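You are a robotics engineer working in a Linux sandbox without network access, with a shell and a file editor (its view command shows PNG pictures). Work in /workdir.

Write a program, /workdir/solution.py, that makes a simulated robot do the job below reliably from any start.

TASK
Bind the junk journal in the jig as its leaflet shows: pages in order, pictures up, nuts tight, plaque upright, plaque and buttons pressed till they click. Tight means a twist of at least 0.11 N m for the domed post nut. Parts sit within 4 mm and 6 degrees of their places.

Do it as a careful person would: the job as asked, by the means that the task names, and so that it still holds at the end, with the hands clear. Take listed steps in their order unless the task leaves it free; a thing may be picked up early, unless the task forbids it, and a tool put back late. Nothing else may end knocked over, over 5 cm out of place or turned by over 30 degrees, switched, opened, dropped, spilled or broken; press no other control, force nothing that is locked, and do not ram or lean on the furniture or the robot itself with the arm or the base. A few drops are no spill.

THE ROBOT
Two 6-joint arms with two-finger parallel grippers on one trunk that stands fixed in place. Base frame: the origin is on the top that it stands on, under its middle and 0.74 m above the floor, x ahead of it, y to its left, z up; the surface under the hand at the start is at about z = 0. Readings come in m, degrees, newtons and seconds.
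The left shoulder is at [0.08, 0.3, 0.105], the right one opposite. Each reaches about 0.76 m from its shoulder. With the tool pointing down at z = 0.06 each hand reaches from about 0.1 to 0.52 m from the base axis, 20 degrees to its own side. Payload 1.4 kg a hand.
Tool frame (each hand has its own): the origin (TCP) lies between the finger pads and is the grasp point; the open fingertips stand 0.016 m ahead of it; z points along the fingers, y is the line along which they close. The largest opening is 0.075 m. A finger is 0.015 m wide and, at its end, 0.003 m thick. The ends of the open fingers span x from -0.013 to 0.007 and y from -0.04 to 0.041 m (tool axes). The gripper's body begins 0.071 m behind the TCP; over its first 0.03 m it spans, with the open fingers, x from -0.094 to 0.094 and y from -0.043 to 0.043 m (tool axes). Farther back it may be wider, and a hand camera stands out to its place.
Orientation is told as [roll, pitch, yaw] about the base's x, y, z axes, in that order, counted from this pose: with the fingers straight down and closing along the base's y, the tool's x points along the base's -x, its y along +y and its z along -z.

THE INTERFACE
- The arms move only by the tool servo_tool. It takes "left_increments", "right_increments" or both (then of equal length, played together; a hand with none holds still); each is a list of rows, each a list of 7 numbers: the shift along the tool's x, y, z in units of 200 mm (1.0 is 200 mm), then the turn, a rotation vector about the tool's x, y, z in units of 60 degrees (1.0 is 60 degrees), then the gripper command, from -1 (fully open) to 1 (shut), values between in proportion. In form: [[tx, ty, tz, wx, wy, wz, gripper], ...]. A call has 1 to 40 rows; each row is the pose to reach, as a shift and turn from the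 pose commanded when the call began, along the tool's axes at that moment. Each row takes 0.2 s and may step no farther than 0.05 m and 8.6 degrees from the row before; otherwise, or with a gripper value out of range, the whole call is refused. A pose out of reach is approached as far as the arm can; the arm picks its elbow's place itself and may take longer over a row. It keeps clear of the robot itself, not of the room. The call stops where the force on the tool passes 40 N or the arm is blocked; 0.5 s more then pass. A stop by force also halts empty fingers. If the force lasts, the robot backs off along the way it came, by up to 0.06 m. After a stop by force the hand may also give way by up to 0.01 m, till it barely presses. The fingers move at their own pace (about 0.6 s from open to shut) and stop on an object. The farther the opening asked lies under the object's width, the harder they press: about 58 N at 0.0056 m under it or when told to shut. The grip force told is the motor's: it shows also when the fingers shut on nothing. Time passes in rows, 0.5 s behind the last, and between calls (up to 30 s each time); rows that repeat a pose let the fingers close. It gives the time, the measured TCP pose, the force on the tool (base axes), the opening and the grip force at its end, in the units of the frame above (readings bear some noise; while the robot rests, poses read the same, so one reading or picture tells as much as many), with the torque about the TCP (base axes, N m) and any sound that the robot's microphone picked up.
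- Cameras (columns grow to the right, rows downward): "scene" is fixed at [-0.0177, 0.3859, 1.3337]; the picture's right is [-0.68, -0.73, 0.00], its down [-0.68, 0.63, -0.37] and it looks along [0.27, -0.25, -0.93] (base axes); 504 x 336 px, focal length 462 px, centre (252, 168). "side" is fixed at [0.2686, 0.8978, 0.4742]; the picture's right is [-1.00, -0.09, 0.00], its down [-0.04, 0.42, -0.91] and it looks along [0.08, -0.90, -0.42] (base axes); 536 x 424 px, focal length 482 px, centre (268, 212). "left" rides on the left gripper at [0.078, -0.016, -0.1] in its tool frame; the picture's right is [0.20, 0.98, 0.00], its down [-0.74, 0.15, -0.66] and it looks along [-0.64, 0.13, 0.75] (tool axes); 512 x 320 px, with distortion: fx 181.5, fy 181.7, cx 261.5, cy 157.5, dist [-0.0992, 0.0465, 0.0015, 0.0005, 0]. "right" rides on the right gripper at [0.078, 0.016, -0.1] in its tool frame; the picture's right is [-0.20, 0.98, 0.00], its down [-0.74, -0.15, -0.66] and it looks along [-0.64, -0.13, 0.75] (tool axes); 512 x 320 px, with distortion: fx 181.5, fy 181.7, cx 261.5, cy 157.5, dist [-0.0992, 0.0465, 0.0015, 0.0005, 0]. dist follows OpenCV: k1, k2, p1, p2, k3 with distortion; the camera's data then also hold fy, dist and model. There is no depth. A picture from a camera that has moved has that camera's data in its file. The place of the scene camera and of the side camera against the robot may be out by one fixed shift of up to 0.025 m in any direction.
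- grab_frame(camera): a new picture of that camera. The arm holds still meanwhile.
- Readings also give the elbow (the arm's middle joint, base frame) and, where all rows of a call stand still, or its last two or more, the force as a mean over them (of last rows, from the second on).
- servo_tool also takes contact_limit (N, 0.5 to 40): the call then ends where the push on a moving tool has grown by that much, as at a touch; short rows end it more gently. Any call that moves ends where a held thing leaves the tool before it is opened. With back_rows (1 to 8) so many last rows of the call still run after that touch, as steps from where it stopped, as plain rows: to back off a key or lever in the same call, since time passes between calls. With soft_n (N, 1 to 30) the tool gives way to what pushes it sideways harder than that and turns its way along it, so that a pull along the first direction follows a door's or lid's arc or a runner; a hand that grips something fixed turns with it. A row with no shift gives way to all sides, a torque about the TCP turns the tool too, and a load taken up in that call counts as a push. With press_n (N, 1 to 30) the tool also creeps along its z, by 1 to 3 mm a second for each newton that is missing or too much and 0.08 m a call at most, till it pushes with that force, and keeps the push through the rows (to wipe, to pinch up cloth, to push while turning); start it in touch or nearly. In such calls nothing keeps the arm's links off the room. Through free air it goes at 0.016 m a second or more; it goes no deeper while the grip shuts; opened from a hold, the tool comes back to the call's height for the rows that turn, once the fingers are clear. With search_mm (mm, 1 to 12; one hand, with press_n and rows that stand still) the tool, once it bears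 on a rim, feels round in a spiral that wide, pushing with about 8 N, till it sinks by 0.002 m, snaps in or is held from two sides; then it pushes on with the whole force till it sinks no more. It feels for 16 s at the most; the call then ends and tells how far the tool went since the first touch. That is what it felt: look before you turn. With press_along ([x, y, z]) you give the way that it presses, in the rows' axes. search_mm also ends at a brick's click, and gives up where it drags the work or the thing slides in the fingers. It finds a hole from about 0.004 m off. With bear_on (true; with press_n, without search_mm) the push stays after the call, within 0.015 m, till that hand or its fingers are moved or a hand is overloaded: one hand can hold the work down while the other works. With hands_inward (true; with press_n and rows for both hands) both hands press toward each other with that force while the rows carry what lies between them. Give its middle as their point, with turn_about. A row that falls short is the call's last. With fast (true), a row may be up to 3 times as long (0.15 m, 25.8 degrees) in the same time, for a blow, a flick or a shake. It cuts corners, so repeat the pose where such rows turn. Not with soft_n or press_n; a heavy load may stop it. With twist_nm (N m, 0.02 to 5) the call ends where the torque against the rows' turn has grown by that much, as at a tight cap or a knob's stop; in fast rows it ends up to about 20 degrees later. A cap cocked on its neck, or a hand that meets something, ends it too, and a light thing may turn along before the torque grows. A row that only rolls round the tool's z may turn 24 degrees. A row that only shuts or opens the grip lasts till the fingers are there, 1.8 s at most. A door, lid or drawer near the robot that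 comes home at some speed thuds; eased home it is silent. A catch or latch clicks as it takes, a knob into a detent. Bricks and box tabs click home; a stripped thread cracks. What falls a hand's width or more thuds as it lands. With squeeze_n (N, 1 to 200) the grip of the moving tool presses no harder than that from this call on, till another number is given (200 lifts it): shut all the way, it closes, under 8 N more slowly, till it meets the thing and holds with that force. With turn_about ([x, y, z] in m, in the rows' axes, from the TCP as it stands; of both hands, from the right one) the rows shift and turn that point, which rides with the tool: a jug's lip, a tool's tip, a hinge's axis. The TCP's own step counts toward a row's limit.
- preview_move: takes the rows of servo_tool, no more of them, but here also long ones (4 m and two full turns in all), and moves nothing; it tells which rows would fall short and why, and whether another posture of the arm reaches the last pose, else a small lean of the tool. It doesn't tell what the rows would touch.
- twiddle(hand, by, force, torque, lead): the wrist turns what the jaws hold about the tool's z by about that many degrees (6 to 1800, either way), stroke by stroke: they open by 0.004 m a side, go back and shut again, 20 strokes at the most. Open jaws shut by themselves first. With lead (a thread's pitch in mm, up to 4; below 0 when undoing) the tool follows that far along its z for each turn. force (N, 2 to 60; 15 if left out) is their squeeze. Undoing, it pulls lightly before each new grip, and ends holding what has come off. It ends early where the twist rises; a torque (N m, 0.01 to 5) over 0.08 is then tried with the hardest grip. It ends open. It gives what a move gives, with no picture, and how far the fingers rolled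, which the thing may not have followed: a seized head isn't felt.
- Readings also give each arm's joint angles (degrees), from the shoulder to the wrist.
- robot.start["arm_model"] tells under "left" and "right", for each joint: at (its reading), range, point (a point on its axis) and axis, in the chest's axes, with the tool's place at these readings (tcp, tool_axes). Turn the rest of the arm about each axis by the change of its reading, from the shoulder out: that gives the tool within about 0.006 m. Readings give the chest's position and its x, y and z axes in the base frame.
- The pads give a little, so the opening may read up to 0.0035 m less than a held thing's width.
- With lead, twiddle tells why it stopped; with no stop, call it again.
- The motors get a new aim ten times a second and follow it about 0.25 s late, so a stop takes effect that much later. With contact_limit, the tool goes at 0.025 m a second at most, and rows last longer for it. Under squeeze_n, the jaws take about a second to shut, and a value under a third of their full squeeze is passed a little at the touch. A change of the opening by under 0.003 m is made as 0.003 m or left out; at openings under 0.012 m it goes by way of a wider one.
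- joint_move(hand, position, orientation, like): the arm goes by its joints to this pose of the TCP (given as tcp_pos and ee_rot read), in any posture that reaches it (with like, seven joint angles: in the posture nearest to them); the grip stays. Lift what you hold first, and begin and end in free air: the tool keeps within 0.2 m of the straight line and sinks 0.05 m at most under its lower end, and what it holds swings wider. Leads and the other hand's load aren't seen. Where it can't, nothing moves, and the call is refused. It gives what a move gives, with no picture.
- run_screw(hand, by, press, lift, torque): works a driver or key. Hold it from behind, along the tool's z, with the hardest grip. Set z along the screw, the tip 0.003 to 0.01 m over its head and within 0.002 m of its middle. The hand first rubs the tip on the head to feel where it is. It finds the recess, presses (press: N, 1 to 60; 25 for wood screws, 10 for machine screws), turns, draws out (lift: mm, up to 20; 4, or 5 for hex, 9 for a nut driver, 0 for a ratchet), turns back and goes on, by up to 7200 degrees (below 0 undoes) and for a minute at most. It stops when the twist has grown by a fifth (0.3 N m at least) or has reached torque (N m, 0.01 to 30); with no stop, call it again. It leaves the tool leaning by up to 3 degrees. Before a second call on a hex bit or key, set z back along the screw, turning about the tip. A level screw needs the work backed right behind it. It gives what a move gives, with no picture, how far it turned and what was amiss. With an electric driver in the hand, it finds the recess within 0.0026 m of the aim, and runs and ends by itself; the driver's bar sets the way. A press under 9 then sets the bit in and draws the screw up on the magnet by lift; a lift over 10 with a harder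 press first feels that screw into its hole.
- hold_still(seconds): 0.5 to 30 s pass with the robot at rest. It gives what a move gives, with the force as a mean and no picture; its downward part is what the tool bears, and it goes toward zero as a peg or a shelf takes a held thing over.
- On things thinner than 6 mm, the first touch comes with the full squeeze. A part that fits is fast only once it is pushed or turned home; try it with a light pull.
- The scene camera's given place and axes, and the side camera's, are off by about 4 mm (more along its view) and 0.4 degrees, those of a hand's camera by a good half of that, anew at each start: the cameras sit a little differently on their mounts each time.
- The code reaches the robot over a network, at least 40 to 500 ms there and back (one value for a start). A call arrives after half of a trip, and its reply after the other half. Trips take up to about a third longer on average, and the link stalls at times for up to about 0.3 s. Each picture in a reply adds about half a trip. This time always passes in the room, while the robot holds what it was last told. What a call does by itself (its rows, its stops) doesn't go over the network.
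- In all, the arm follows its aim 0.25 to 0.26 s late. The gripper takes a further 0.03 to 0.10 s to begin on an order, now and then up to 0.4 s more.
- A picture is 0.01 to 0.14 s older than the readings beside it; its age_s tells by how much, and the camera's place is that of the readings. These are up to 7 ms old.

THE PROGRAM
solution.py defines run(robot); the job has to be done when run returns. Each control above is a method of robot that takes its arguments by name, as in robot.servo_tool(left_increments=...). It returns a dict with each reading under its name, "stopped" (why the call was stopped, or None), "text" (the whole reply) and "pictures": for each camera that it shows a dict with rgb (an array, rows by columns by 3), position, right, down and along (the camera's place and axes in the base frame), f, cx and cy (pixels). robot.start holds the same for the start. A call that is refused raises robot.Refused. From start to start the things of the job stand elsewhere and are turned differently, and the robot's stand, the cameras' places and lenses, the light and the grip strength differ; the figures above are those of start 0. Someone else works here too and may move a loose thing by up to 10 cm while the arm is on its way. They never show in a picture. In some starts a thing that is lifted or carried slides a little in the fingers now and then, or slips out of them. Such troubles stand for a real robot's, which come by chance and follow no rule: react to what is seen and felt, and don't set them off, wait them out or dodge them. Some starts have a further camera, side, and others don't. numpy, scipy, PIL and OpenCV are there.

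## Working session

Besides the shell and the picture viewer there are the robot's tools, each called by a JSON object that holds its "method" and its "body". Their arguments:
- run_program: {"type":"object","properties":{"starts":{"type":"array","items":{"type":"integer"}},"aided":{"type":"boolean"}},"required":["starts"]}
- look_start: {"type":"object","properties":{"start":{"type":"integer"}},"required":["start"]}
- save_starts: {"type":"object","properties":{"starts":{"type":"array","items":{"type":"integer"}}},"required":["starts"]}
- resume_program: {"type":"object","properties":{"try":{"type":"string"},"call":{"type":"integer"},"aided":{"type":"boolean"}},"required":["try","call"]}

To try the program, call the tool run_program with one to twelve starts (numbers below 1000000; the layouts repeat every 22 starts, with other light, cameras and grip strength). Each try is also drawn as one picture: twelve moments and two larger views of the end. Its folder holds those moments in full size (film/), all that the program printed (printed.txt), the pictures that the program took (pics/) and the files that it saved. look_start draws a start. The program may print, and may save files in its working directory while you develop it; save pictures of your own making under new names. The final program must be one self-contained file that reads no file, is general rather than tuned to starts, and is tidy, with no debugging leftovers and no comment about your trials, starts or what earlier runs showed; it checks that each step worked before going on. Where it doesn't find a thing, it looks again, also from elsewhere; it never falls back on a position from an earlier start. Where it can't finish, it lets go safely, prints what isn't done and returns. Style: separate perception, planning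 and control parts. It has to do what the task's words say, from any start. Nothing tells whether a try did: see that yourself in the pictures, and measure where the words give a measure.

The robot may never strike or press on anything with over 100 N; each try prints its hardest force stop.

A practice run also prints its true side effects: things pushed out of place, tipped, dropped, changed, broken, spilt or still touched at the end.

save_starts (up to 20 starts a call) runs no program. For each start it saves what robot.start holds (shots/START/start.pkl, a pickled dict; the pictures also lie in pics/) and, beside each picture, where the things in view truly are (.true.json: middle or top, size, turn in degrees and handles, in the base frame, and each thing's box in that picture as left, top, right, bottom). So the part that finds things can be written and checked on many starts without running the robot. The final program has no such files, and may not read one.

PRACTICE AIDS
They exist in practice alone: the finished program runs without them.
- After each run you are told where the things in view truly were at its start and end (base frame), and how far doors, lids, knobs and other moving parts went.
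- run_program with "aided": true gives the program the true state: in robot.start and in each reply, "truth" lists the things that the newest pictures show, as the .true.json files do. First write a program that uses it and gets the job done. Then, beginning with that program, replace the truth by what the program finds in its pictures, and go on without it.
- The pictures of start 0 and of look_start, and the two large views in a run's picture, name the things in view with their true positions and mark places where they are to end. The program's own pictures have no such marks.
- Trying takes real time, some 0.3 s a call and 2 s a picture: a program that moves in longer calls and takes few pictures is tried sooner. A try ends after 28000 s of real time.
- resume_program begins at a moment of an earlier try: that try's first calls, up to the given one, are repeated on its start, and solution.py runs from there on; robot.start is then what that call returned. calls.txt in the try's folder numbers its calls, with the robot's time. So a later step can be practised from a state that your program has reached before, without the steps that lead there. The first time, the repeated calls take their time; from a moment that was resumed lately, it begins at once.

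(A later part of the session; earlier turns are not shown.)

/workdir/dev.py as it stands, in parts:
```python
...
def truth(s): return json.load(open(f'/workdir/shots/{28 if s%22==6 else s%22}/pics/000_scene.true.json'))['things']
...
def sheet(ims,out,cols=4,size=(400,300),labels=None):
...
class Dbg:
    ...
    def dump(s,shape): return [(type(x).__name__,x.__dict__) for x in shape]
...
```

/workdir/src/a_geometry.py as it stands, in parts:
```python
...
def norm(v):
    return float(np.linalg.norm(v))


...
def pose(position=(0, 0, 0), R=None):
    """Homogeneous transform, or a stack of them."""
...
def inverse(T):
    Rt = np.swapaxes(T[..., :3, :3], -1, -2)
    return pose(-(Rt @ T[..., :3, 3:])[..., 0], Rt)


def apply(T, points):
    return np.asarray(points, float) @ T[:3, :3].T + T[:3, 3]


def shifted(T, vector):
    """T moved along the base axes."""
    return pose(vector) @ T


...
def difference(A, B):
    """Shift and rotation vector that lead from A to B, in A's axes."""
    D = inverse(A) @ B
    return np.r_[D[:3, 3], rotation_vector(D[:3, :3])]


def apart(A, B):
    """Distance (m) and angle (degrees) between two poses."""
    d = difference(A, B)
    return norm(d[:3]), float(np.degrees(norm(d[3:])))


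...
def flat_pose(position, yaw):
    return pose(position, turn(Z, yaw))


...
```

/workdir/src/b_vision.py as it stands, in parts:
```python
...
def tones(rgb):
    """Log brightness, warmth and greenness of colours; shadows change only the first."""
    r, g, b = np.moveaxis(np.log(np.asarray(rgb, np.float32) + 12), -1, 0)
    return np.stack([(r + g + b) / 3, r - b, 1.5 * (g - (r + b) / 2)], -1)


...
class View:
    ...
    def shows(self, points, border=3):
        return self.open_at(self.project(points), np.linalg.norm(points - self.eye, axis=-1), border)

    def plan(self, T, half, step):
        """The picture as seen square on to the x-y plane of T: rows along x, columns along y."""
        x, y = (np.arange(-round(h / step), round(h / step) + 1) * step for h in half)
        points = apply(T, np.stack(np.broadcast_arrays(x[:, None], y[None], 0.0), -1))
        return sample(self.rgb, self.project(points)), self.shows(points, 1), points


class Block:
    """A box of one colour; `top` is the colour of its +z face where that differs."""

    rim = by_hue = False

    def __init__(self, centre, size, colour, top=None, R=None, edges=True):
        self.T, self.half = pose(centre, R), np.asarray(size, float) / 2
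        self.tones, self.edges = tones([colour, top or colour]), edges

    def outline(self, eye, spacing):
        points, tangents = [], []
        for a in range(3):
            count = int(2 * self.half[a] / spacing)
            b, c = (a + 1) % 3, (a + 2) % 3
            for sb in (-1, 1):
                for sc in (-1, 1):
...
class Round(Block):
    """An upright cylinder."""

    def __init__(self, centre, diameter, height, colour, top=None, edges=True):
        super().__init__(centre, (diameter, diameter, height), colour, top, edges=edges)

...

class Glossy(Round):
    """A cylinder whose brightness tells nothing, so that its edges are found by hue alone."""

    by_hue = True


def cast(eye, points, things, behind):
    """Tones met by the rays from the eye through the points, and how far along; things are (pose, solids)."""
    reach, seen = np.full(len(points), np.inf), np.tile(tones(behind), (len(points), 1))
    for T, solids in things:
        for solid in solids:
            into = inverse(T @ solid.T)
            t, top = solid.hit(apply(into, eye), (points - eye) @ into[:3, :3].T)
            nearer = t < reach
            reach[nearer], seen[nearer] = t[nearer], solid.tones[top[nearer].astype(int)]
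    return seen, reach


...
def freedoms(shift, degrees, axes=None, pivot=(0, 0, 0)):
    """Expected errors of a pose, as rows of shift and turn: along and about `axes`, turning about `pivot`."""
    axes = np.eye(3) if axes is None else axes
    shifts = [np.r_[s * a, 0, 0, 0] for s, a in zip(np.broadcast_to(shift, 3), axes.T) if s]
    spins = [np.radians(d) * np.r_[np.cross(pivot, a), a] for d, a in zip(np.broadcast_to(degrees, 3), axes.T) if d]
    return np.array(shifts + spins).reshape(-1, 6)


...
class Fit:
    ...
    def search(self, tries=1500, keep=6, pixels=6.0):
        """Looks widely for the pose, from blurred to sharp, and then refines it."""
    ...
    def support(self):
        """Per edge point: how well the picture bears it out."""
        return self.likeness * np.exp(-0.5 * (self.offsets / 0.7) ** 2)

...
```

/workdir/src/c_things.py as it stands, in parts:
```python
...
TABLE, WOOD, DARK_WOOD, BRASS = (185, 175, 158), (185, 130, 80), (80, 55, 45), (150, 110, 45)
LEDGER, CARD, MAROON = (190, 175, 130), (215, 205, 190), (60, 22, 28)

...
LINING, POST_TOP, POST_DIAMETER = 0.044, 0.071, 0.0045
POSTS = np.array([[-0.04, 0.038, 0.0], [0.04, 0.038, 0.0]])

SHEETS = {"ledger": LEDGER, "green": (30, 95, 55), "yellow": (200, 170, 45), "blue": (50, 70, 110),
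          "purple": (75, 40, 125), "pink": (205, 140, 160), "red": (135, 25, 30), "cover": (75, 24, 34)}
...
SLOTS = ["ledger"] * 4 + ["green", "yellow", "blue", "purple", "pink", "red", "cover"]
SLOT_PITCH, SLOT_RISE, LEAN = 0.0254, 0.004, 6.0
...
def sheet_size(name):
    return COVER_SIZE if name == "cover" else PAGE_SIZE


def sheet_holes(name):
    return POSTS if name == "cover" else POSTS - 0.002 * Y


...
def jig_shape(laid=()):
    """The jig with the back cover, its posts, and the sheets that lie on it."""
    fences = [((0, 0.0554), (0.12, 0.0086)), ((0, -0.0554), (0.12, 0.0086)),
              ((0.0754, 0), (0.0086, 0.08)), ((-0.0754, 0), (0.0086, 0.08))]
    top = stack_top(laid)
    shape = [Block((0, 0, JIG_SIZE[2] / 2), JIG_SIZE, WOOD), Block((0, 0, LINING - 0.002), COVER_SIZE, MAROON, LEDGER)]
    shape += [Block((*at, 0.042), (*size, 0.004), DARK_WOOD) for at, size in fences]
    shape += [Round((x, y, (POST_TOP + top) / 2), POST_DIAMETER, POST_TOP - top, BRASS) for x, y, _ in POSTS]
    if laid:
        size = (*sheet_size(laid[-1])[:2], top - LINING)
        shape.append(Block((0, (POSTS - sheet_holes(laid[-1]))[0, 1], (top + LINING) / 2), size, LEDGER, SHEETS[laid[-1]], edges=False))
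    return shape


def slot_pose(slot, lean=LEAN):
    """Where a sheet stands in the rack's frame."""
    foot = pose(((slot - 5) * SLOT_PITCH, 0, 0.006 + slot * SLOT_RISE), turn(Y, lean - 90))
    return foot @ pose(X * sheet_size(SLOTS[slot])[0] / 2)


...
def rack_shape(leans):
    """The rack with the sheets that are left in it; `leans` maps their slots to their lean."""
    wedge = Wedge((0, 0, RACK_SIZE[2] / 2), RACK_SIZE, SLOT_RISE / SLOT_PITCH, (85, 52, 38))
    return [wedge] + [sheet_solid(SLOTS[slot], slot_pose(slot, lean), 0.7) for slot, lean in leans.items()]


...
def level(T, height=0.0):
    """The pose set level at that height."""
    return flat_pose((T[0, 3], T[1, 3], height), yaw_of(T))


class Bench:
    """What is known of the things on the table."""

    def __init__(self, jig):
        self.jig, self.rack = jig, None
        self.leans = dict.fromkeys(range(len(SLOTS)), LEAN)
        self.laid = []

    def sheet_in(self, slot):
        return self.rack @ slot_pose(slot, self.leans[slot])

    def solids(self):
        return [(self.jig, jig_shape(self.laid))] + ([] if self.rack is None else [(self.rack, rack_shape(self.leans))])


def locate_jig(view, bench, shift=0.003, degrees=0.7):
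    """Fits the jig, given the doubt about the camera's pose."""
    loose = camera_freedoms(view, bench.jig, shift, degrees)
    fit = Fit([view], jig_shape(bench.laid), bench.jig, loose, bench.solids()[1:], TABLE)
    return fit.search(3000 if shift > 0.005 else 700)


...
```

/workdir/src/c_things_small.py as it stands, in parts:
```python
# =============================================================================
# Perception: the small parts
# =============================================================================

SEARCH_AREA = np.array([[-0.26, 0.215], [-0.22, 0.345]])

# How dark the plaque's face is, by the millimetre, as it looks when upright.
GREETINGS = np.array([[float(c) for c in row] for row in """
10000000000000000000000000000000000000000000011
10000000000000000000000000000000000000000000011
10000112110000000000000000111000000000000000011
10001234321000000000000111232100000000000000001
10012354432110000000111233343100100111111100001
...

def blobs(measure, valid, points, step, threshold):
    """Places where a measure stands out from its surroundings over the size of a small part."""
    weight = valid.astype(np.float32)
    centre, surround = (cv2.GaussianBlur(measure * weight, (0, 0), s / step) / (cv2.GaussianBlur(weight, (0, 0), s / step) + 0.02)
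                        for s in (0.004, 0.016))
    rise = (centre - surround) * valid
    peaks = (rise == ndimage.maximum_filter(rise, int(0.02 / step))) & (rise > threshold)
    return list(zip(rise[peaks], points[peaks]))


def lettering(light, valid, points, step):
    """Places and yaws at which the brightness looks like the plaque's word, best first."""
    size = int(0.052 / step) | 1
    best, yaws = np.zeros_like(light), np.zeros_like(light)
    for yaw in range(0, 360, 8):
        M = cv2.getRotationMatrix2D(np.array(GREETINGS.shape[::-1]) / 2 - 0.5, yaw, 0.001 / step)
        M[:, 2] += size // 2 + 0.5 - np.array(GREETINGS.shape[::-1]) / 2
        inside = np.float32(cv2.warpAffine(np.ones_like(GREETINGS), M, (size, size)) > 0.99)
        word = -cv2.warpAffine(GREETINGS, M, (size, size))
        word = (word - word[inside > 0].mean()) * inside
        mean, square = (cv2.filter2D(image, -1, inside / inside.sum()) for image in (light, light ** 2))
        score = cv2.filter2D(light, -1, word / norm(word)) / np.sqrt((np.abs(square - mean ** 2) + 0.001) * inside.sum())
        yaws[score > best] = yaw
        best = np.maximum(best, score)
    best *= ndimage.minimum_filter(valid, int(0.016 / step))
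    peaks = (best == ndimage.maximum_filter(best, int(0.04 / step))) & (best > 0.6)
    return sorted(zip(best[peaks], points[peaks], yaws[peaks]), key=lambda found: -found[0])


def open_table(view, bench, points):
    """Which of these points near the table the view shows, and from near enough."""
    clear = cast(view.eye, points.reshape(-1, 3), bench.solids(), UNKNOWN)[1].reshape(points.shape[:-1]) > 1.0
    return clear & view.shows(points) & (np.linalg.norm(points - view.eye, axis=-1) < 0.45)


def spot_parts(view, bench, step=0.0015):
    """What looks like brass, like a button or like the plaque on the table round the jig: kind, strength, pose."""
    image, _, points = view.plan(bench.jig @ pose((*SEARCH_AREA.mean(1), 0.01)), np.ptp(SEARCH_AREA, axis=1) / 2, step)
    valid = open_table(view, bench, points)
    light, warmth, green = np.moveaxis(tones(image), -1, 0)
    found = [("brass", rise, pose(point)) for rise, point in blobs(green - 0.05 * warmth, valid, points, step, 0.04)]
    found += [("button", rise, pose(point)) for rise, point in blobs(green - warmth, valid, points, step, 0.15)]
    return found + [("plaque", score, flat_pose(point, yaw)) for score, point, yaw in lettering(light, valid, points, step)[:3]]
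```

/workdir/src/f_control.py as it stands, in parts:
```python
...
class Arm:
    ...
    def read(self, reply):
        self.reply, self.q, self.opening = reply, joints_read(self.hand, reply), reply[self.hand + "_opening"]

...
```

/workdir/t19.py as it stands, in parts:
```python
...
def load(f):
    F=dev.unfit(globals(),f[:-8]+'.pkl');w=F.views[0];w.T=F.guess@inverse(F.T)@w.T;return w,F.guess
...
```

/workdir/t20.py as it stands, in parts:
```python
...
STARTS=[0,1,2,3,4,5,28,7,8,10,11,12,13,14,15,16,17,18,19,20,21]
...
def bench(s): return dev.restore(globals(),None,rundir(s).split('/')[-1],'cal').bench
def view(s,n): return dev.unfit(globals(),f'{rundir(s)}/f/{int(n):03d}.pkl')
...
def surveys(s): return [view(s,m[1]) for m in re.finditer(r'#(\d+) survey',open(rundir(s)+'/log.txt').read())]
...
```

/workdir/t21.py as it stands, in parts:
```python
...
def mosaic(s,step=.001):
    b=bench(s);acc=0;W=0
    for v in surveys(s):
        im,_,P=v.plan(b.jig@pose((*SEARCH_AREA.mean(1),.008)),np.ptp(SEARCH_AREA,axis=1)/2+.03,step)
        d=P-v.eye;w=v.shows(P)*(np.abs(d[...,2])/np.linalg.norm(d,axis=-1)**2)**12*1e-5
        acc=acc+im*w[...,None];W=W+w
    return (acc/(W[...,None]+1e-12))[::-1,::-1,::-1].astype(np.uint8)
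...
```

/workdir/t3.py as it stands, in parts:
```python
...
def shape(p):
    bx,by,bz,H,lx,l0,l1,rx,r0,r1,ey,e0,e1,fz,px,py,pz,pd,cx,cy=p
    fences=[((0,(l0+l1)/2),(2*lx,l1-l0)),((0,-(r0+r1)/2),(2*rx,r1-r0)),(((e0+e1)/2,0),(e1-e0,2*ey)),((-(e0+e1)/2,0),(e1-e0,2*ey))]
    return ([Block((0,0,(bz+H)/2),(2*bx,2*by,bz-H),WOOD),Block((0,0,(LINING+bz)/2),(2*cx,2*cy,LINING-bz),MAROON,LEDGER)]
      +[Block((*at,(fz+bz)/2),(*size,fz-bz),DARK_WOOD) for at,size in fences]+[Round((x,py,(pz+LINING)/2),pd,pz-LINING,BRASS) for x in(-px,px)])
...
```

View /workdir/v/a.png

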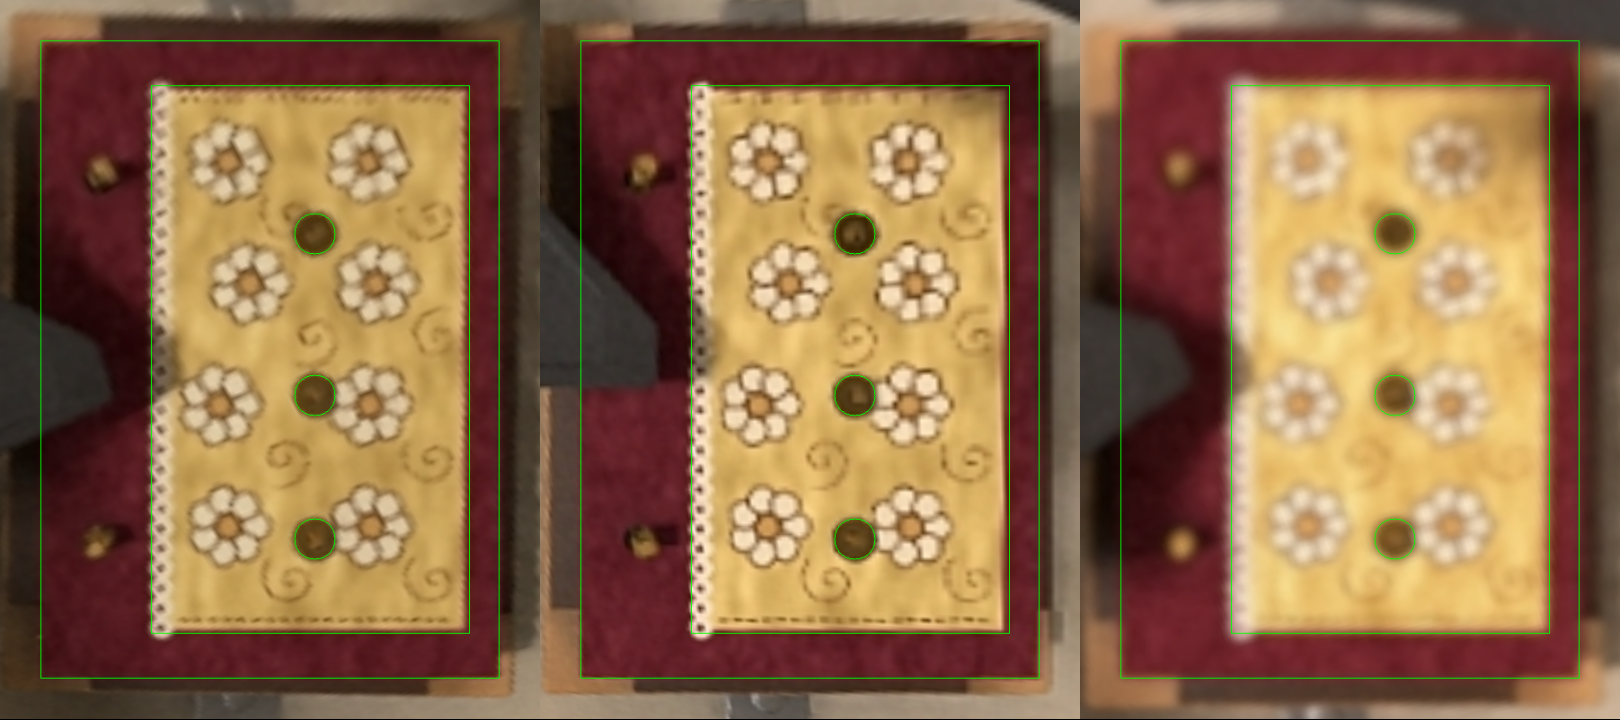

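```bash
cd /workdir; python - <<'E'
s=open('src/c_things.py').read()
s=s.replace('''POSTS = np.array([[-0.04, 0.038, 0.0], [0.04, 0.038, 0.0]])
''','''POSTS = np.array([[-0.04, 0.038, 0.0], [0.04, 0.038, 0.0]])
STUDS = np.array([[0.028, -0.01, 0.0], [-0.008, -0.01, 0.0], [-0.04, -0.01, 0.0]])
''')
s=s.replace('''    shape += [Round((x, y, (POST_TOP + top) / 2), POST_DIAMETER, POST_TOP - top, BRASS) for x, y, _ in POSTS]
    if laid:
        size = (*sheet_size(laid[-1])[:2], top - LINING)
        shape.append(Block((0, (POSTS - sheet_holes(laid[-1]))[0, 1], (top + LINING) / 2), size, LEDGER, SHEETS[laid[-1]], edges=False))
    return shape
''','''    shape += [post_solid(post, top) for post in POSTS]
    if laid:
        name, size = laid[-1], (*sheet_size(laid[-1])[:2], top - LINING)
        middle = (0, (POSTS - sheet_holes(name))[0, 1], (top + LINING) / 2)
        shape.append(Block(middle, size, LEDGER, SHEETS[name], edges=name == "cover"))
    if "cover" in laid:
        shape += [Block((0, -0.0111, top), (0.121, 0.0652, 1e-4), GOLD), Block((0, 0.0239, top), (0.123, 0.0048, 2e-4), CARD)]
        shape += [stud_solid(stud, top) for stud in STUDS]
    return shape


def post_solid(post, top):
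    return Round(post + (POST_TOP + top) / 2 * Z, POST_DIAMETER, POST_TOP - top, BRASS)


def stud_solid(stud, top):
    return Round(stud + (top + 0.0004) * Z, 0.0093, 0.0005, (85, 62, 25))
''')
s=s.replace('''LEDGER, CARD, MAROON = (190, 175, 130), (215, 205, 190), (60, 22, 28)''','''LEDGER, CARD, MAROON, GOLD = (190, 175, 130), (215, 205, 190), (60, 22, 28), (200, 160, 80)''')
i=s.index('class Bench:');j=s.index('def locate_jig')
s=s[:i]+s[j:]
s=s.replace("fit = Fit([view], jig_shape(bench.laid), bench.jig, loose, bench.solids()[1:], TABLE)","fit = Fit([view], jig_shape(bench.laid), bench.jig, loose, [*bench.solids()[1:], *around], TABLE)")
s=s.replace("def locate_jig(view, bench, shift=0.003, degrees=0.7):","def locate_jig(view, bench, shift=0.003, degrees=0.7, around=()):")
open('src/c_things.py','w').write(s)

s=open('src/c_things_small.py').read()
g=s[s.index('# How dark'):s.index('def blobs')]
open('src/c_things_small.py','w').write('''# =============================================================================
# Perception: the small parts, and all that is known of the bench
# =============================================================================

SEARCH_AREA = np.array([[-0.26, 0.215], [-0.22, 0.345]])
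TRAY_SIZE = np.array([0.24, 0.15, 0.008])
TRAY_SEATS = [("strip", (0.045, 0.045, 0.016)), ("washer", (0.085, -0.035, 0.017)), ("washer", (0.04, -0.035, 0.017))]
PART_SIZES = {"strip": (0.142, 0.022, 0.004), "washer": (0.018, 0.018, 0.002), "nut": (0.02, 0.02, 0.0175),
              "button": (0.02, 0.02, 0.007), "plaque": (0.024, 0.052, 0.008)}
LOOKS = {"strip": "strip", "washer": "brass", "nut": "brass", "button": "button", "plaque": "plaque"}

'''+g+'''class Part(NamedTuple):
    """A small part and the pose of the middle of its underside."""
    kind: str
    T: np.ndarray


class Hint(NamedTuple):
    """Something on the table that looks like a part: what it looks like, how much so, and how good the view was."""
    look: str
    strength: float
    T: np.ndarray
    quality: float


def part_shape(kind):
    size = PART_SIZES[kind]
    middle = size[2] / 2 * Z
    if kind == "strip":
        return [Block(middle, size, (80, 55, 48))] + [Round((x, 0, size[2]), 0.0057, 2e-5, UNKNOWN) for x in POSTS[:, 0]]
    if kind == "washer":
        return [Glossy(middle, size[0], size[2], (150, 120, 50)), Round(2 * middle, 0.0058, 2e-5, UNKNOWN)]
    if kind == "nut":
        return [Glossy(z * Z, diameter, height, (160, 115, 45))
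                for z, diameter, height in ((0.009, 0.02, 0.009), (0.00225, 0.013, 0.0045), (0.0148, 0.0085, 0.0026))]
    if kind == "button":
        return [Glossy(middle, size[0], size[2], (25, 100, 105))]
    return [Block(middle, size, (75, 45, 35), (215, 205, 185))]


def part_middle(part):
    return apply(part.T, PART_SIZES[part.kind][2] / 2 * Z)


def tilt_of(T):
    """Degrees by which the z axis is off the vertical."""
    return float(np.degrees(np.arccos(np.clip(T[2, 2], -1, 1))))


def tray_shape():
    return [Block(TRAY_SIZE[2] / 2 * Z, TRAY_SIZE, (205, 145, 85))]


class Bench:
    """What is known of the things on the table."""

    def __init__(self, jig):
        self.jig, self.rack, self.tray = jig, None, None
        self.leans = dict.fromkeys(range(len(SLOTS)), LEAN)
        self.laid, self.mounted, self.hints = [], [], []

    def sheet_in(self, slot):
        return self.rack @ slot_pose(slot, self.leans[slot])

    def solids(self):
        """Poses and shapes of the jig, the rack and the parts on the journal."""
        rack = [] if self.rack is None else [(self.rack, rack_shape(self.leans))]
        return [(self.jig, jig_shape(self.laid)), *rack, *((part.T, part_shape(part.kind)) for part in self.mounted)]

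    def ground(self, points):
        """Height of what lies flat under the points: the table, the tray or the jig's clamps."""
        x, y = np.abs(np.moveaxis(apply(inverse(self.jig), points), -1, 0))[:2]
        on_tray = (np.abs(apply(inverse(self.tray), points)[..., :2]) < TRAY_SIZE[:2] / 2).all(-1)
        return np.maximum(TRAY_SIZE[2] * on_tray, 0.004 * ((x < 0.105) & (y < 0.011)))

    def tray_parts(self):
        return [Part(kind, self.tray @ pose(seat)) for kind, seat in TRAY_SEATS]


def blobs(measure, valid, points, step, threshold):
    """Places where a measure stands out from its surroundings over the size of a small part, and by how many thresholds."""
    weight = valid.astype(np.float32)
    centre, surround = (cv2.GaussianBlur(measure * weight, (0, 0), s / step) / (cv2.GaussianBlur(weight, (0, 0), s / step) + 0.02)
                        for s in (0.004, 0.016))
    rise = (centre - surround) * valid / threshold
    peaks = (rise == ndimage.maximum_filter(rise, int(0.02 / step))) & (rise > 1)
    return [(strength, pose(point)) for strength, point in zip(rise[peaks], points[peaks])]


def word_likeness(light, step, yaws):
    """For each pixel of a plan: how much the brightness round it looks like the plaque's word, and at which yaw."""
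    size = int(0.052 / step) | 1
    light = cv2.GaussianBlur(light, (0, 0), 0.0008 / step) - cv2.GaussianBlur(light, (0, 0), 0.012 / step)
    best, best_yaw = np.zeros_like(light), np.zeros_like(light)
    for yaw in yaws:
        M = cv2.getRotationMatrix2D(np.array(GREETINGS.shape[::-1]) / 2 - 0.5, float(yaw), 0.001 / step)
        M[:, 2] += size // 2 + 0.5 - np.array(GREETINGS.shape[::-1]) / 2
        inside = np.float32(cv2.warpAffine(np.ones_like(GREETINGS), M, (size, size)) > 0.99)
        word = -cv2.warpAffine(GREETINGS, M, (size, size))
        word = (word - word[inside > 0].mean()) * inside
        mean, square = (cv2.filter2D(image, -1, inside / inside.sum()) for image in (light, light ** 2))
        score = cv2.filter2D(light, -1, word / norm(word)) / np.sqrt((np.abs(square - mean ** 2) + 0.001) * inside.sum())
        best_yaw[score > best] = yaw
        best = np.maximum(best, score)
    return best, best_yaw


def lettering(light, warmth, valid, points, step):
    """Poses at which something pale bears the plaque's word, and by how many thresholds."""
    best, yaws = word_likeness(light, step, range(0, 360, 8))
    wooden = cv2.blur(np.float32(warmth > np.median(warmth[valid]) + 0.3), (int(0.018 / step),) * 2)
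    best = (best - 0.6 * wooden) * ndimage.minimum_filter(valid, int(0.016 / step)) / 0.6
    peaks = (best == ndimage.maximum_filter(best, int(0.04 / step))) & (best > 1)
    return [(strength, flat_pose(point, yaw)) for strength, point, yaw in zip(best[peaks], points[peaks], yaws[peaks])]


def view_quality(view, bench, points):
    """How well the view shows these points near the table: 0 if hidden, 1 from 0.3 m straight above."""
    clear = cast(view.eye, points.reshape(-1, 3), bench.solids(), UNKNOWN)[1].reshape(points.shape[:-1]) > 1.0
    distance = np.linalg.norm(points - view.eye, axis=-1)
    return (clear & view.shows(points)) * 0.3 * (view.eye[2] - points[..., 2]) ** 2 / distance ** 3


def spot_parts(view, bench, step=0.0015):
    """Hints of brass, of buttons and of the plaque on the table round the jig."""
    image, _, points = view.plan(bench.jig @ pose((*SEARCH_AREA.mean(1), 0.01)), np.ptp(SEARCH_AREA, axis=1) / 2, step)
    valid = view_quality(view, bench, points) > 0.3
    if not valid.any():
        return []
    light, warmth, green = np.moveaxis(tones(image), -1, 0)
    found = {"brass": blobs(green - 0.05 * warmth - np.maximum(0.3 - warmth, 0), valid, points, step, 0.06),
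             "button": blobs(green - warmth, valid, points, step, 0.35),
             "plaque": lettering(light, warmth, valid, points, step)}
    hints = []
    for look, places in found.items():
        for strength, T in places:
            ray = view.eye - T[:3, 3]
            raised = shifted(T, ray / ray[2] * bench.ground(T[:3, 3]))
            hints.append(Hint(look, strength, raised, float(view_quality(view, bench, T[None, :3, 3])[0])))
    return hints
''')
E
cat > t28.py <<'E'
from t20 import *
import time
def tray_true(s,b):
    L=[t for t in dev.truth(s) if t['name']=='spine strip'][0];return level(flat_pose(L['centre'],L['yaw']+90)@pose((-.045,-.045,0)))
def mkbench(s):
    b=bench(s);b.mounted=[];b.hints=[];b.tray=tray_true(s,b);return b
if __name__=='__main__':
  out={}
  for s in STARTS:
    b=mkbench(s);V=surveys(s);fits=[Fit([v],tray_shape(),b.tray,freedoms((.004,.004,.001),(0,0,1.5)),b.solids(),TABLE).search(500) for v in V];f=max(fits,key=lambda f:f.support.sum())
    d=difference(b.tray,f.T);b.tray=level(f.T)
    H=[h for v in V for h in spot_parts(v,b)];out[s]=(b.tray,[tuple(h) for h in H]);txt=''
    for look in('brass','button','plaque'):
        keep=[]
        for h in sorted((h for h in H if h.look==look),key=lambda h:-h.strength):
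            if all(apart(h.T,k.T)[0]>.022 for k in keep): keep.append(h)
        txt+=f' | {look[:2]} '+' '.join(f'{h.strength:.2f}' for h in keep[:7 if look=='brass' else 4])
    print(s,f'tray {f.match:.2f}',(d[:2]*1e3).round(0),(b.tray-b.jig)[:2,3].round(2),txt)
  pickle.dump(out,open('/tmp/hints.pkl','wb'))
E
python t28.py
```

```text
0 tray 0.37 [-5. -5.] [0.04 0.19]  | br 4.07 3.86 2.88 2.40 2.29 1.80 1.64 | bu 1.87 1.66 | pl 1.52 1.30 1.23 1.19
1 tray 0.28 [-2. -5.] [0.04 0.19]  | br 3.33 3.02 2.03 1.63 1.60 1.50 1.39 | bu 2.04 1.60 | pl 1.56 1.34 1.33 1.32
2 tray 0.42 [-11.  13.] [0.04 0.19]  | br 3.46 2.95 2.91 2.28 1.32 1.29 1.16 | bu 2.75 2.38 | pl 1.49 1.26 1.24 1.23
3 tray 0.39 [10.  3.] [0.04 0.17]  | br 2.56 2.45 1.81 1.80 1.29 1.19 1.07 | bu 1.88 1.83 1.04 | pl 1.55 1.30 1.24 1.24
4 tray 0.31 [ 3. -8.] [0.05 0.19]  | br 4.30 3.41 2.22 1.95 1.53 1.43 1.41 | bu 2.85 2.46 | pl 1.32 1.27 1.15 1.14
5 tray 0.40 [ 3. -0.] [-0.01  0.18]  | br 3.45 3.11 2.33 1.61 1.58 1.45 1.35 | bu 2.24 1.81 | pl 1.51 1.40 1.35 1.29
28 tray 0.32 [-5. -5.] [0.05 0.2 ]  | br 3.22 3.01 2.02 1.91 1.83 1.78 1.73 | bu 2.31 2.17 | pl 1.55 1.38 1.34 1.31
7 tray 0.36 [-4. -2.] [0.03 0.17]  | br 3.33 2.73 2.47 1.49 1.20 1.17 1.12 | bu 2.30 1.99 | pl 1.54 1.21 1.20 1.15
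8 tray 0.41 [ 8. 11.] [0.04 0.19]  | br 4.06 3.88 2.70 2.19 2.05 1.83 1.78 | bu 2.78 2.45 | pl 1.55 1.27 1.25 1.24
10 tray 0.38 [-9.  3.] [0.05 0.16]  | br 4.98 4.23 2.35 2.32 2.11 2.09 1.98 | bu 2.85 1.88 | pl 1.53 1.31 1.29 1.29
11 tray 0.37 [-6. -4.] [0.07 0.2 ]  | br 3.28 2.99 1.86 1.75 1.71 1.60 1.59 | bu 2.66 2.45 | pl 1.45 1.18 1.16 1.06
12 tray 0.48 [-5. -2.] [-0.01  0.24]  | br 4.23 3.79 3.58 2.96 1.32 1.31 1.28 | bu 2.34 2.22 | pl 1.56 1.17 1.17 1.16
13 tray 0.27 [ -1. -16.] [-0.01  0.2 ]  | br 2.72 2.57 2.26 1.89 1.40 1.36 1.28 | bu 2.93 2.57 | pl 1.54 1.28 1.22 1.18
14 tray 0.32 [ 4. 12.] [-0.08  0.19]  | br 2.51 2.47 2.09 1.79 | bu 2.21 2.09 | pl 1.50 1.37 1.33 1.32
15 tray 0.39 [8. 5.] [0.04 0.17]  | br 3.02 2.51 1.78 1.61 1.54 1.39 1.37 | bu 2.38 2.25 | pl 1.49 1.19 1.18 1.17
16 tray 0.27 [ 5. -8.] [0.05 0.19]  | br 2.52 2.34 1.95 1.77 | bu 2.16 1.55 | pl 1.40 1.29 1.26 1.17
17 tray 0.31 [ 1. -4.] [-0.    0.17]  | br 3.84 3.31 3.28 2.30 2.09 1.92 1.92 | bu 2.80 1.54 | pl 1.40 1.39 1.33 1.26
18 tray 0.37 [10. -3.] [0.01 0.16]  | br 5.16 4.67 2.98 2.66 2.66 2.61 2.60 | bu 2.41 2.26 | pl 1.44 1.22 1.17 1.15
19 tray 0.25 [ 6. -9.] [0.08 0.16]  | br 3.96 3.64 2.66 1.81 1.41 1.19 1.09 | bu 2.07 1.78 | pl 1.50 1.31 1.17 1.16
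20 tray 0.35 [2. 6.] [0.03 0.17]  | br 3.93 3.78 2.53 2.01 1.85 1.80 1.77 | bu 1.96 1.89 | pl 1.58 1.26 1.21 1.18
21 tray 0.32 [4. 3.] [-0.02  0.23]  | br 3.43 3.28 1.98 1.96 1.57 1.57 1.55 | bu 2.27 2.00 | pl 1.51 1.25 1.22 1.18
```

```bash
cd /workdir; cat > t29.py <<'E'
from t28 import *
O=pickle.load(open('/tmp/hints.pkl','rb'));ims=[]
for s in (2,13,14):
    b=mkbench(s);V=surveys(s);fits=[Fit([v],tray_shape(),b.tray,freedoms((.004,.004,.001),(0,0,1.5)),b.solids(),TABLE).search(500) for v in V];f=max(fits,key=lambda f:f.support.sum())
    im=f.views[0].plan(b.tray@pose(.008*Z),(.15,.1),.0008)[0][::-1,::-1,::-1].astype(np.uint8).copy()
    cv2.rectangle(im,(int(.025/.0008),int(.03/.0008)),(int(.175/.0008),int(.27/.0008)),(0,255,0),1);ims.append(im)
for s in (5,14,17):
    from t21 import mosaic
    im=mosaic(s).copy();b=bench(s);top=SEARCH_AREA[0,1]+.03;left=SEARCH_AREA[1,1]+.03
    for look,st,T,q in O[s][1]:
        if look=='plaque' and st>1.15:
            x,y=T[:2,3]-b.jig[:2,3];cv2.putText(im,f'{st:.2f}/{q:.1f}',(int((left-y)*1e3),int((top-x)*1e3)),0,.5,(0,0,255),1)
    ims.append(im)
dev.sheet(ims,'v/a.png',3,(480,400))
E
python t29.py
```

```text
(no output)
```

View /workdir/v/a.png

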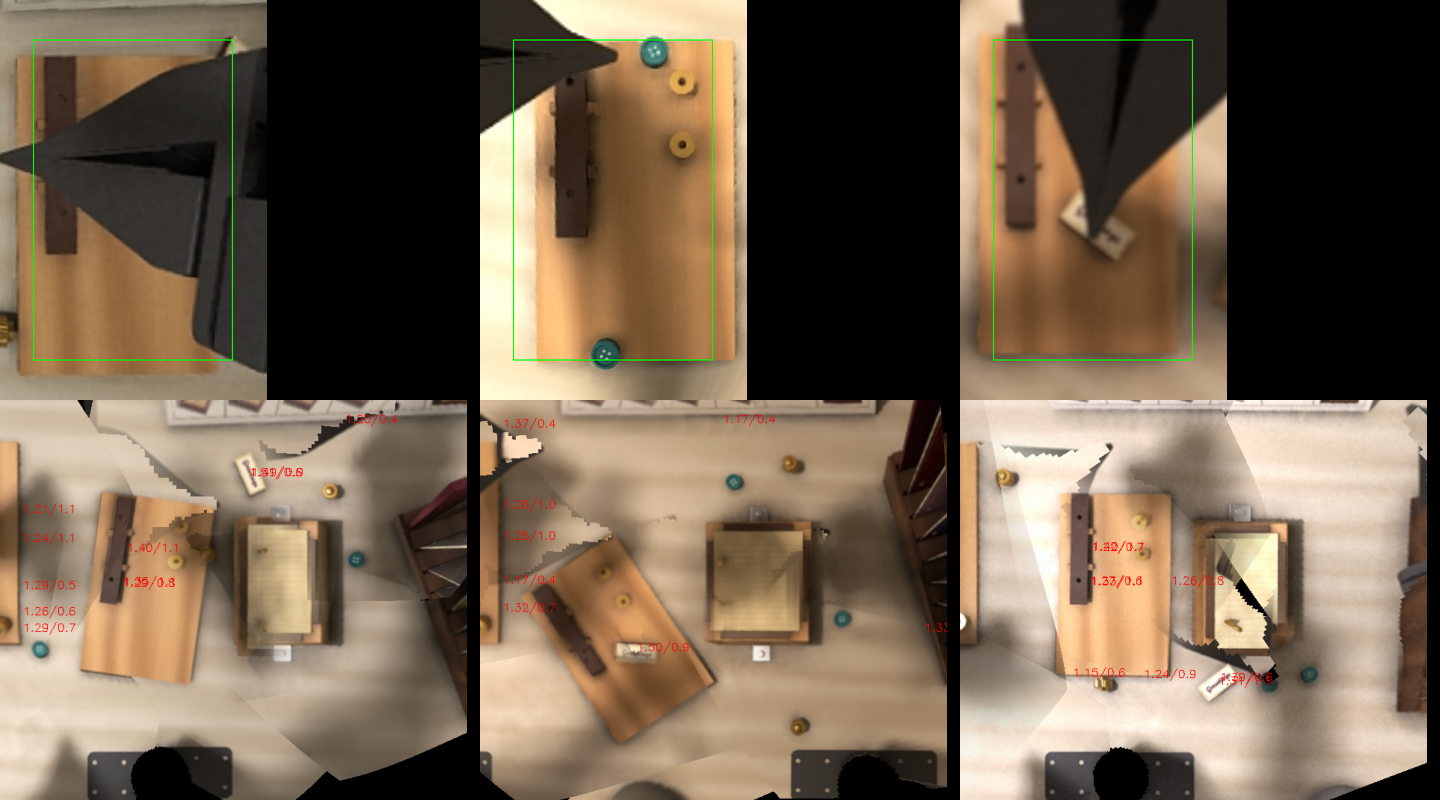

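```bash
cd /workdir; python - <<'E'
s=open('src/b_vision.py').read()
s=s.replace('''    rim = by_hue = False

    def __init__(self, centre, size, colour, top=None, R=None, edges=True):
        self.T, self.half = pose(centre, R), np.asarray(size, float) / 2
        self.tones, self.edges = tones([colour, top or colour]), edges''','''    rim = False

    def __init__(self, centre, size, colour, top=None, R=None, edges=True, by_hue=False):
        self.T, self.half = pose(centre, R), np.asarray(size, float) / 2
        self.tones, self.edges, self.by_hue = tones([colour, top or colour]), edges, by_hue''')
s=s.replace('''"""A box of one colour; `top` is the colour of its +z face where that differs."""''','''"""A box of one colour; `top` is that of its +z face. Edges that are found `by_hue` ignore shadows and gloss."""''')
s=s.replace('''    def __init__(self, centre, diameter, height, colour, top=None, edges=True):
        super().__init__(centre, (diameter, diameter, height), colour, top, edges=edges)''','''    def __init__(self, centre, diameter, height, colour, by_hue=False):
        super().__init__(centre, (diameter, diameter, height), colour, by_hue=by_hue)''')
i=s.index('class Glossy');j=s.index('def cast(');s=s[:i]+s[j:]
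open('src/b_vision.py','w').write(s)
s=open('src/c_things_small.py').read()
s=s.replace("Glossy(middle, size[0], size[2], (150, 120, 50))","Round(middle, size[0], size[2], (150, 120, 50), by_hue=True)")
s=s.replace("Glossy(z * Z, diameter, height, (160, 115, 45))","Round(z * Z, diameter, height, (160, 115, 45), by_hue=True)")
s=s.replace("Glossy(middle, size[0], size[2], (25, 100, 105))","Round(middle, size[0], size[2], (25, 100, 105), by_hue=True)")
s=s.replace("TRAY_SIZE, (205, 145, 85))]","TRAY_SIZE, (205, 145, 85), by_hue=True)]")
i=s.index('def word_likeness');j=s.index('def view_quality')
s=s[:i]+'''def lettering(light, valid, points, step):
    """Poses at which the brightness of a plan looks roughly like the plaque's word."""
    size = int(0.052 / step) | 1
    light = cv2.GaussianBlur(light, (0, 0), 0.0008 / step) - cv2.GaussianBlur(light, (0, 0), 0.012 / step)
    best, yaws = np.zeros_like(light), np.zeros_like(light)
    for yaw in range(0, 360, 8):
        M = cv2.getRotationMatrix2D(np.array(GREETINGS.shape[::-1]) / 2 - 0.5, yaw, 0.001 / step)
        M[:, 2] += size // 2 + 0.5 - np.array(GREETINGS.shape[::-1]) / 2
        inside = np.float32(cv2.warpAffine(np.ones_like(GREETINGS), M, (size, size)) > 0.99)
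        word = -cv2.warpAffine(GREETINGS, M, (size, size))
        word = (word - word[inside > 0].mean()) * inside
        mean, square = (cv2.filter2D(image, -1, inside / inside.sum()) for image in (light, light ** 2))
        score = cv2.filter2D(light, -1, word / norm(word)) / np.sqrt((np.abs(square - mean ** 2) + 0.001) * inside.sum())
        yaws[score > best] = yaw
        best = np.maximum(best, score)
    best *= ndimage.minimum_filter(valid, int(0.016 / step))
    peaks = (best == ndimage.maximum_filter(best, int(0.04 / step))) & (best > 0.6)
    return [flat_pose(point, yaw) for point, yaw in zip(points[peaks], yaws[peaks])]


def word_match(view, face):
    """How well the plaque's word is seen on the x-y plane of `face`, leaving out all that a plain stripe would show too."""
    def detail(image):
        image = image - image.mean(-1, keepdims=True)
        return image - image.mean(-2, keepdims=True)

    light = cv2.GaussianBlur(tones(view.plan(face, (0.0101, 0.0261), 0.001)[0])[..., 0], (0, 0), 0.7)
    seen, word = detail(np.lib.stride_tricks.sliding_window_view(light, GREETINGS.shape)), -detail(GREETINGS)
    return float(((seen * word).sum((-1, -2)) / norm(word) / np.sqrt((seen ** 2 + 1e-4).sum((-1, -2)))).max())


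def read_plaque(view, face):
    """How well the word is seen, in thresholds, and the pose of the face turned so that the word reads right."""
    match, face = max(((word_match(view, face @ flat_pose((0, 0, 0), yaw)), face @ flat_pose((0, 0, 0), yaw)) for yaw in (0, 180)),
                      key=lambda found: found[0])
    return match / 0.45, face


'''+s[j:]
s=s.replace('''blobs(green - 0.05 * warmth - np.maximum(0.3 - warmth, 0), valid, points, step, 0.06)''','''blobs((green - 0.05 * warmth) * (warmth > 0), valid, points, step, 0.06)''')
s=s.replace('''"plaque": lettering(light, warmth, valid, points, step)}''','''"plaque": [read_plaque(view, face) for face in lettering(light, valid, points, step)]}''')
s=s.replace('''        for strength, T in places:
''','''        for strength, T in (place for place in places if place[0] > 1):
''')
open('src/c_things_small.py','w').write(s)
E
python t28.py | cut -c1-130
```

```text
0 tray 0.47 [-5. -5.] [0.04 0.19]  | br 2.88 2.88 2.34 2.23 | bu 1.87 1.66 | pl 1.82 1.41 1.40 1.30
1 tray 0.37 [-1. -6.] [0.04 0.19]  | br 2.57 2.25 2.00 1.61 | bu 2.04 1.60 | pl 2.04 1.25 1.22 1.17
2 tray 0.49 [-11.   9.] [0.04 0.19]  | br 2.95 2.64 2.30 2.26 1.27 1.16 | bu 2.75 2.38 | pl 1.86 1.43 1.36 1.27
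3 tray 0.49 [11.  1.] [0.04 0.17]  | br 2.53 2.32 1.80 1.79 | bu 1.88 1.83 1.04 | pl 1.94 1.38 1.30 1.09
4 tray 0.47 [ 3. -7.] [0.05 0.19]  | br 2.94 2.56 2.22 1.90 | bu 2.85 2.46 | pl 1.66 1.25 1.21 1.18
5 tray 0.50 [ 3. -1.] [-0.01  0.18]  | br 3.10 2.36 2.32 1.54 1.12 | bu 2.24 1.81 | pl 1.77 1.40 1.37 1.19
28 tray 0.41 [-5. -7.] [0.05 0.2 ]  | br 2.27 2.09 1.78 1.70 | bu 2.31 2.17 | pl 1.89 1.55 1.33 1.07
7 tray 0.48 [-4. -3.] [0.03 0.17]  | br 2.73 2.59 2.43 1.48 | bu 2.30 1.99 | pl 1.97 1.17 1.07 1.03
8 tray 0.48 [7. 8.] [0.04 0.19]  | br 2.76 2.37 2.04 1.70 | bu 2.78 2.45 | pl 2.01 1.41 1.25 1.15
10 tray 0.48 [-9.  2.] [0.05 0.16]  | br 2.49 2.22 1.48 1.04 | bu 2.85 1.88 | pl 2.05 1.44 1.35 1.25
11 tray 0.50 [-6. -5.] [0.07 0.2 ]  | br 2.50 2.45 1.60 1.55 1.35 | bu 2.66 2.45 | pl 1.75 1.48 1.34 1.19
12 tray 0.55 [-5. -3.] [-0.01  0.24]  | br 4.23 3.19 3.01 2.96 1.27 1.09 1.02 | bu 2.34 2.22 | pl 2.01 1.44 1.37 1.20
13 tray 0.51 [ -1. -17.] [-0.01  0.2 ]  | br 2.70 2.57 2.09 1.89 | bu 2.93 2.57 | pl 2.01 1.16 1.15 1.03
14 tray 0.47 [ 4. 12.] [-0.08  0.19]  | br 2.51 2.44 2.09 1.79 | bu 2.21 2.09 | pl 1.59 1.20 1.19 1.18
15 tray 0.49 [8. 5.] [0.04 0.17]  | br 2.44 2.28 1.59 1.54 | bu 2.38 2.25 | pl 1.90 1.39 1.39 1.16
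16 tray 0.40 [ 5. -9.] [0.04 0.19]  | br 2.50 2.34 1.95 1.77 | bu 2.16 1.55 | pl 1.53 1.15 1.07 1.02
17 tray 0.44 [ 1. -5.] [-0.    0.17]  | br 3.27 2.37 2.30 2.24 1.01 | bu 2.80 1.54 | pl 1.68 1.37 1.32 1.28
18 tray 0.50 [10. -3.] [0.01 0.16]  | br 3.00 2.59 2.01 1.22 1.21 1.18 1.17 | bu 2.41 2.26 | pl 1.71 1.45 1.37 1.20
19 tray 0.46 [  6. -10.] [0.08 0.16]  | br 3.61 3.07 2.36 1.81 1.45 1.08 | bu 2.07 1.78 | pl 1.79 1.30 1.26
20 tray 0.48 [1. 5.] [0.03 0.17]  | br 2.49 2.48 2.42 2.01 | bu 1.96 1.89 | pl 2.02 1.40 1.39 1.29
21 tray 0.42 [4. 3.] [-0.02  0.23]  | br 2.41 2.20 1.98 1.91 | bu 2.27 2.00 | pl 1.78 1.17 1.09 1.07
```

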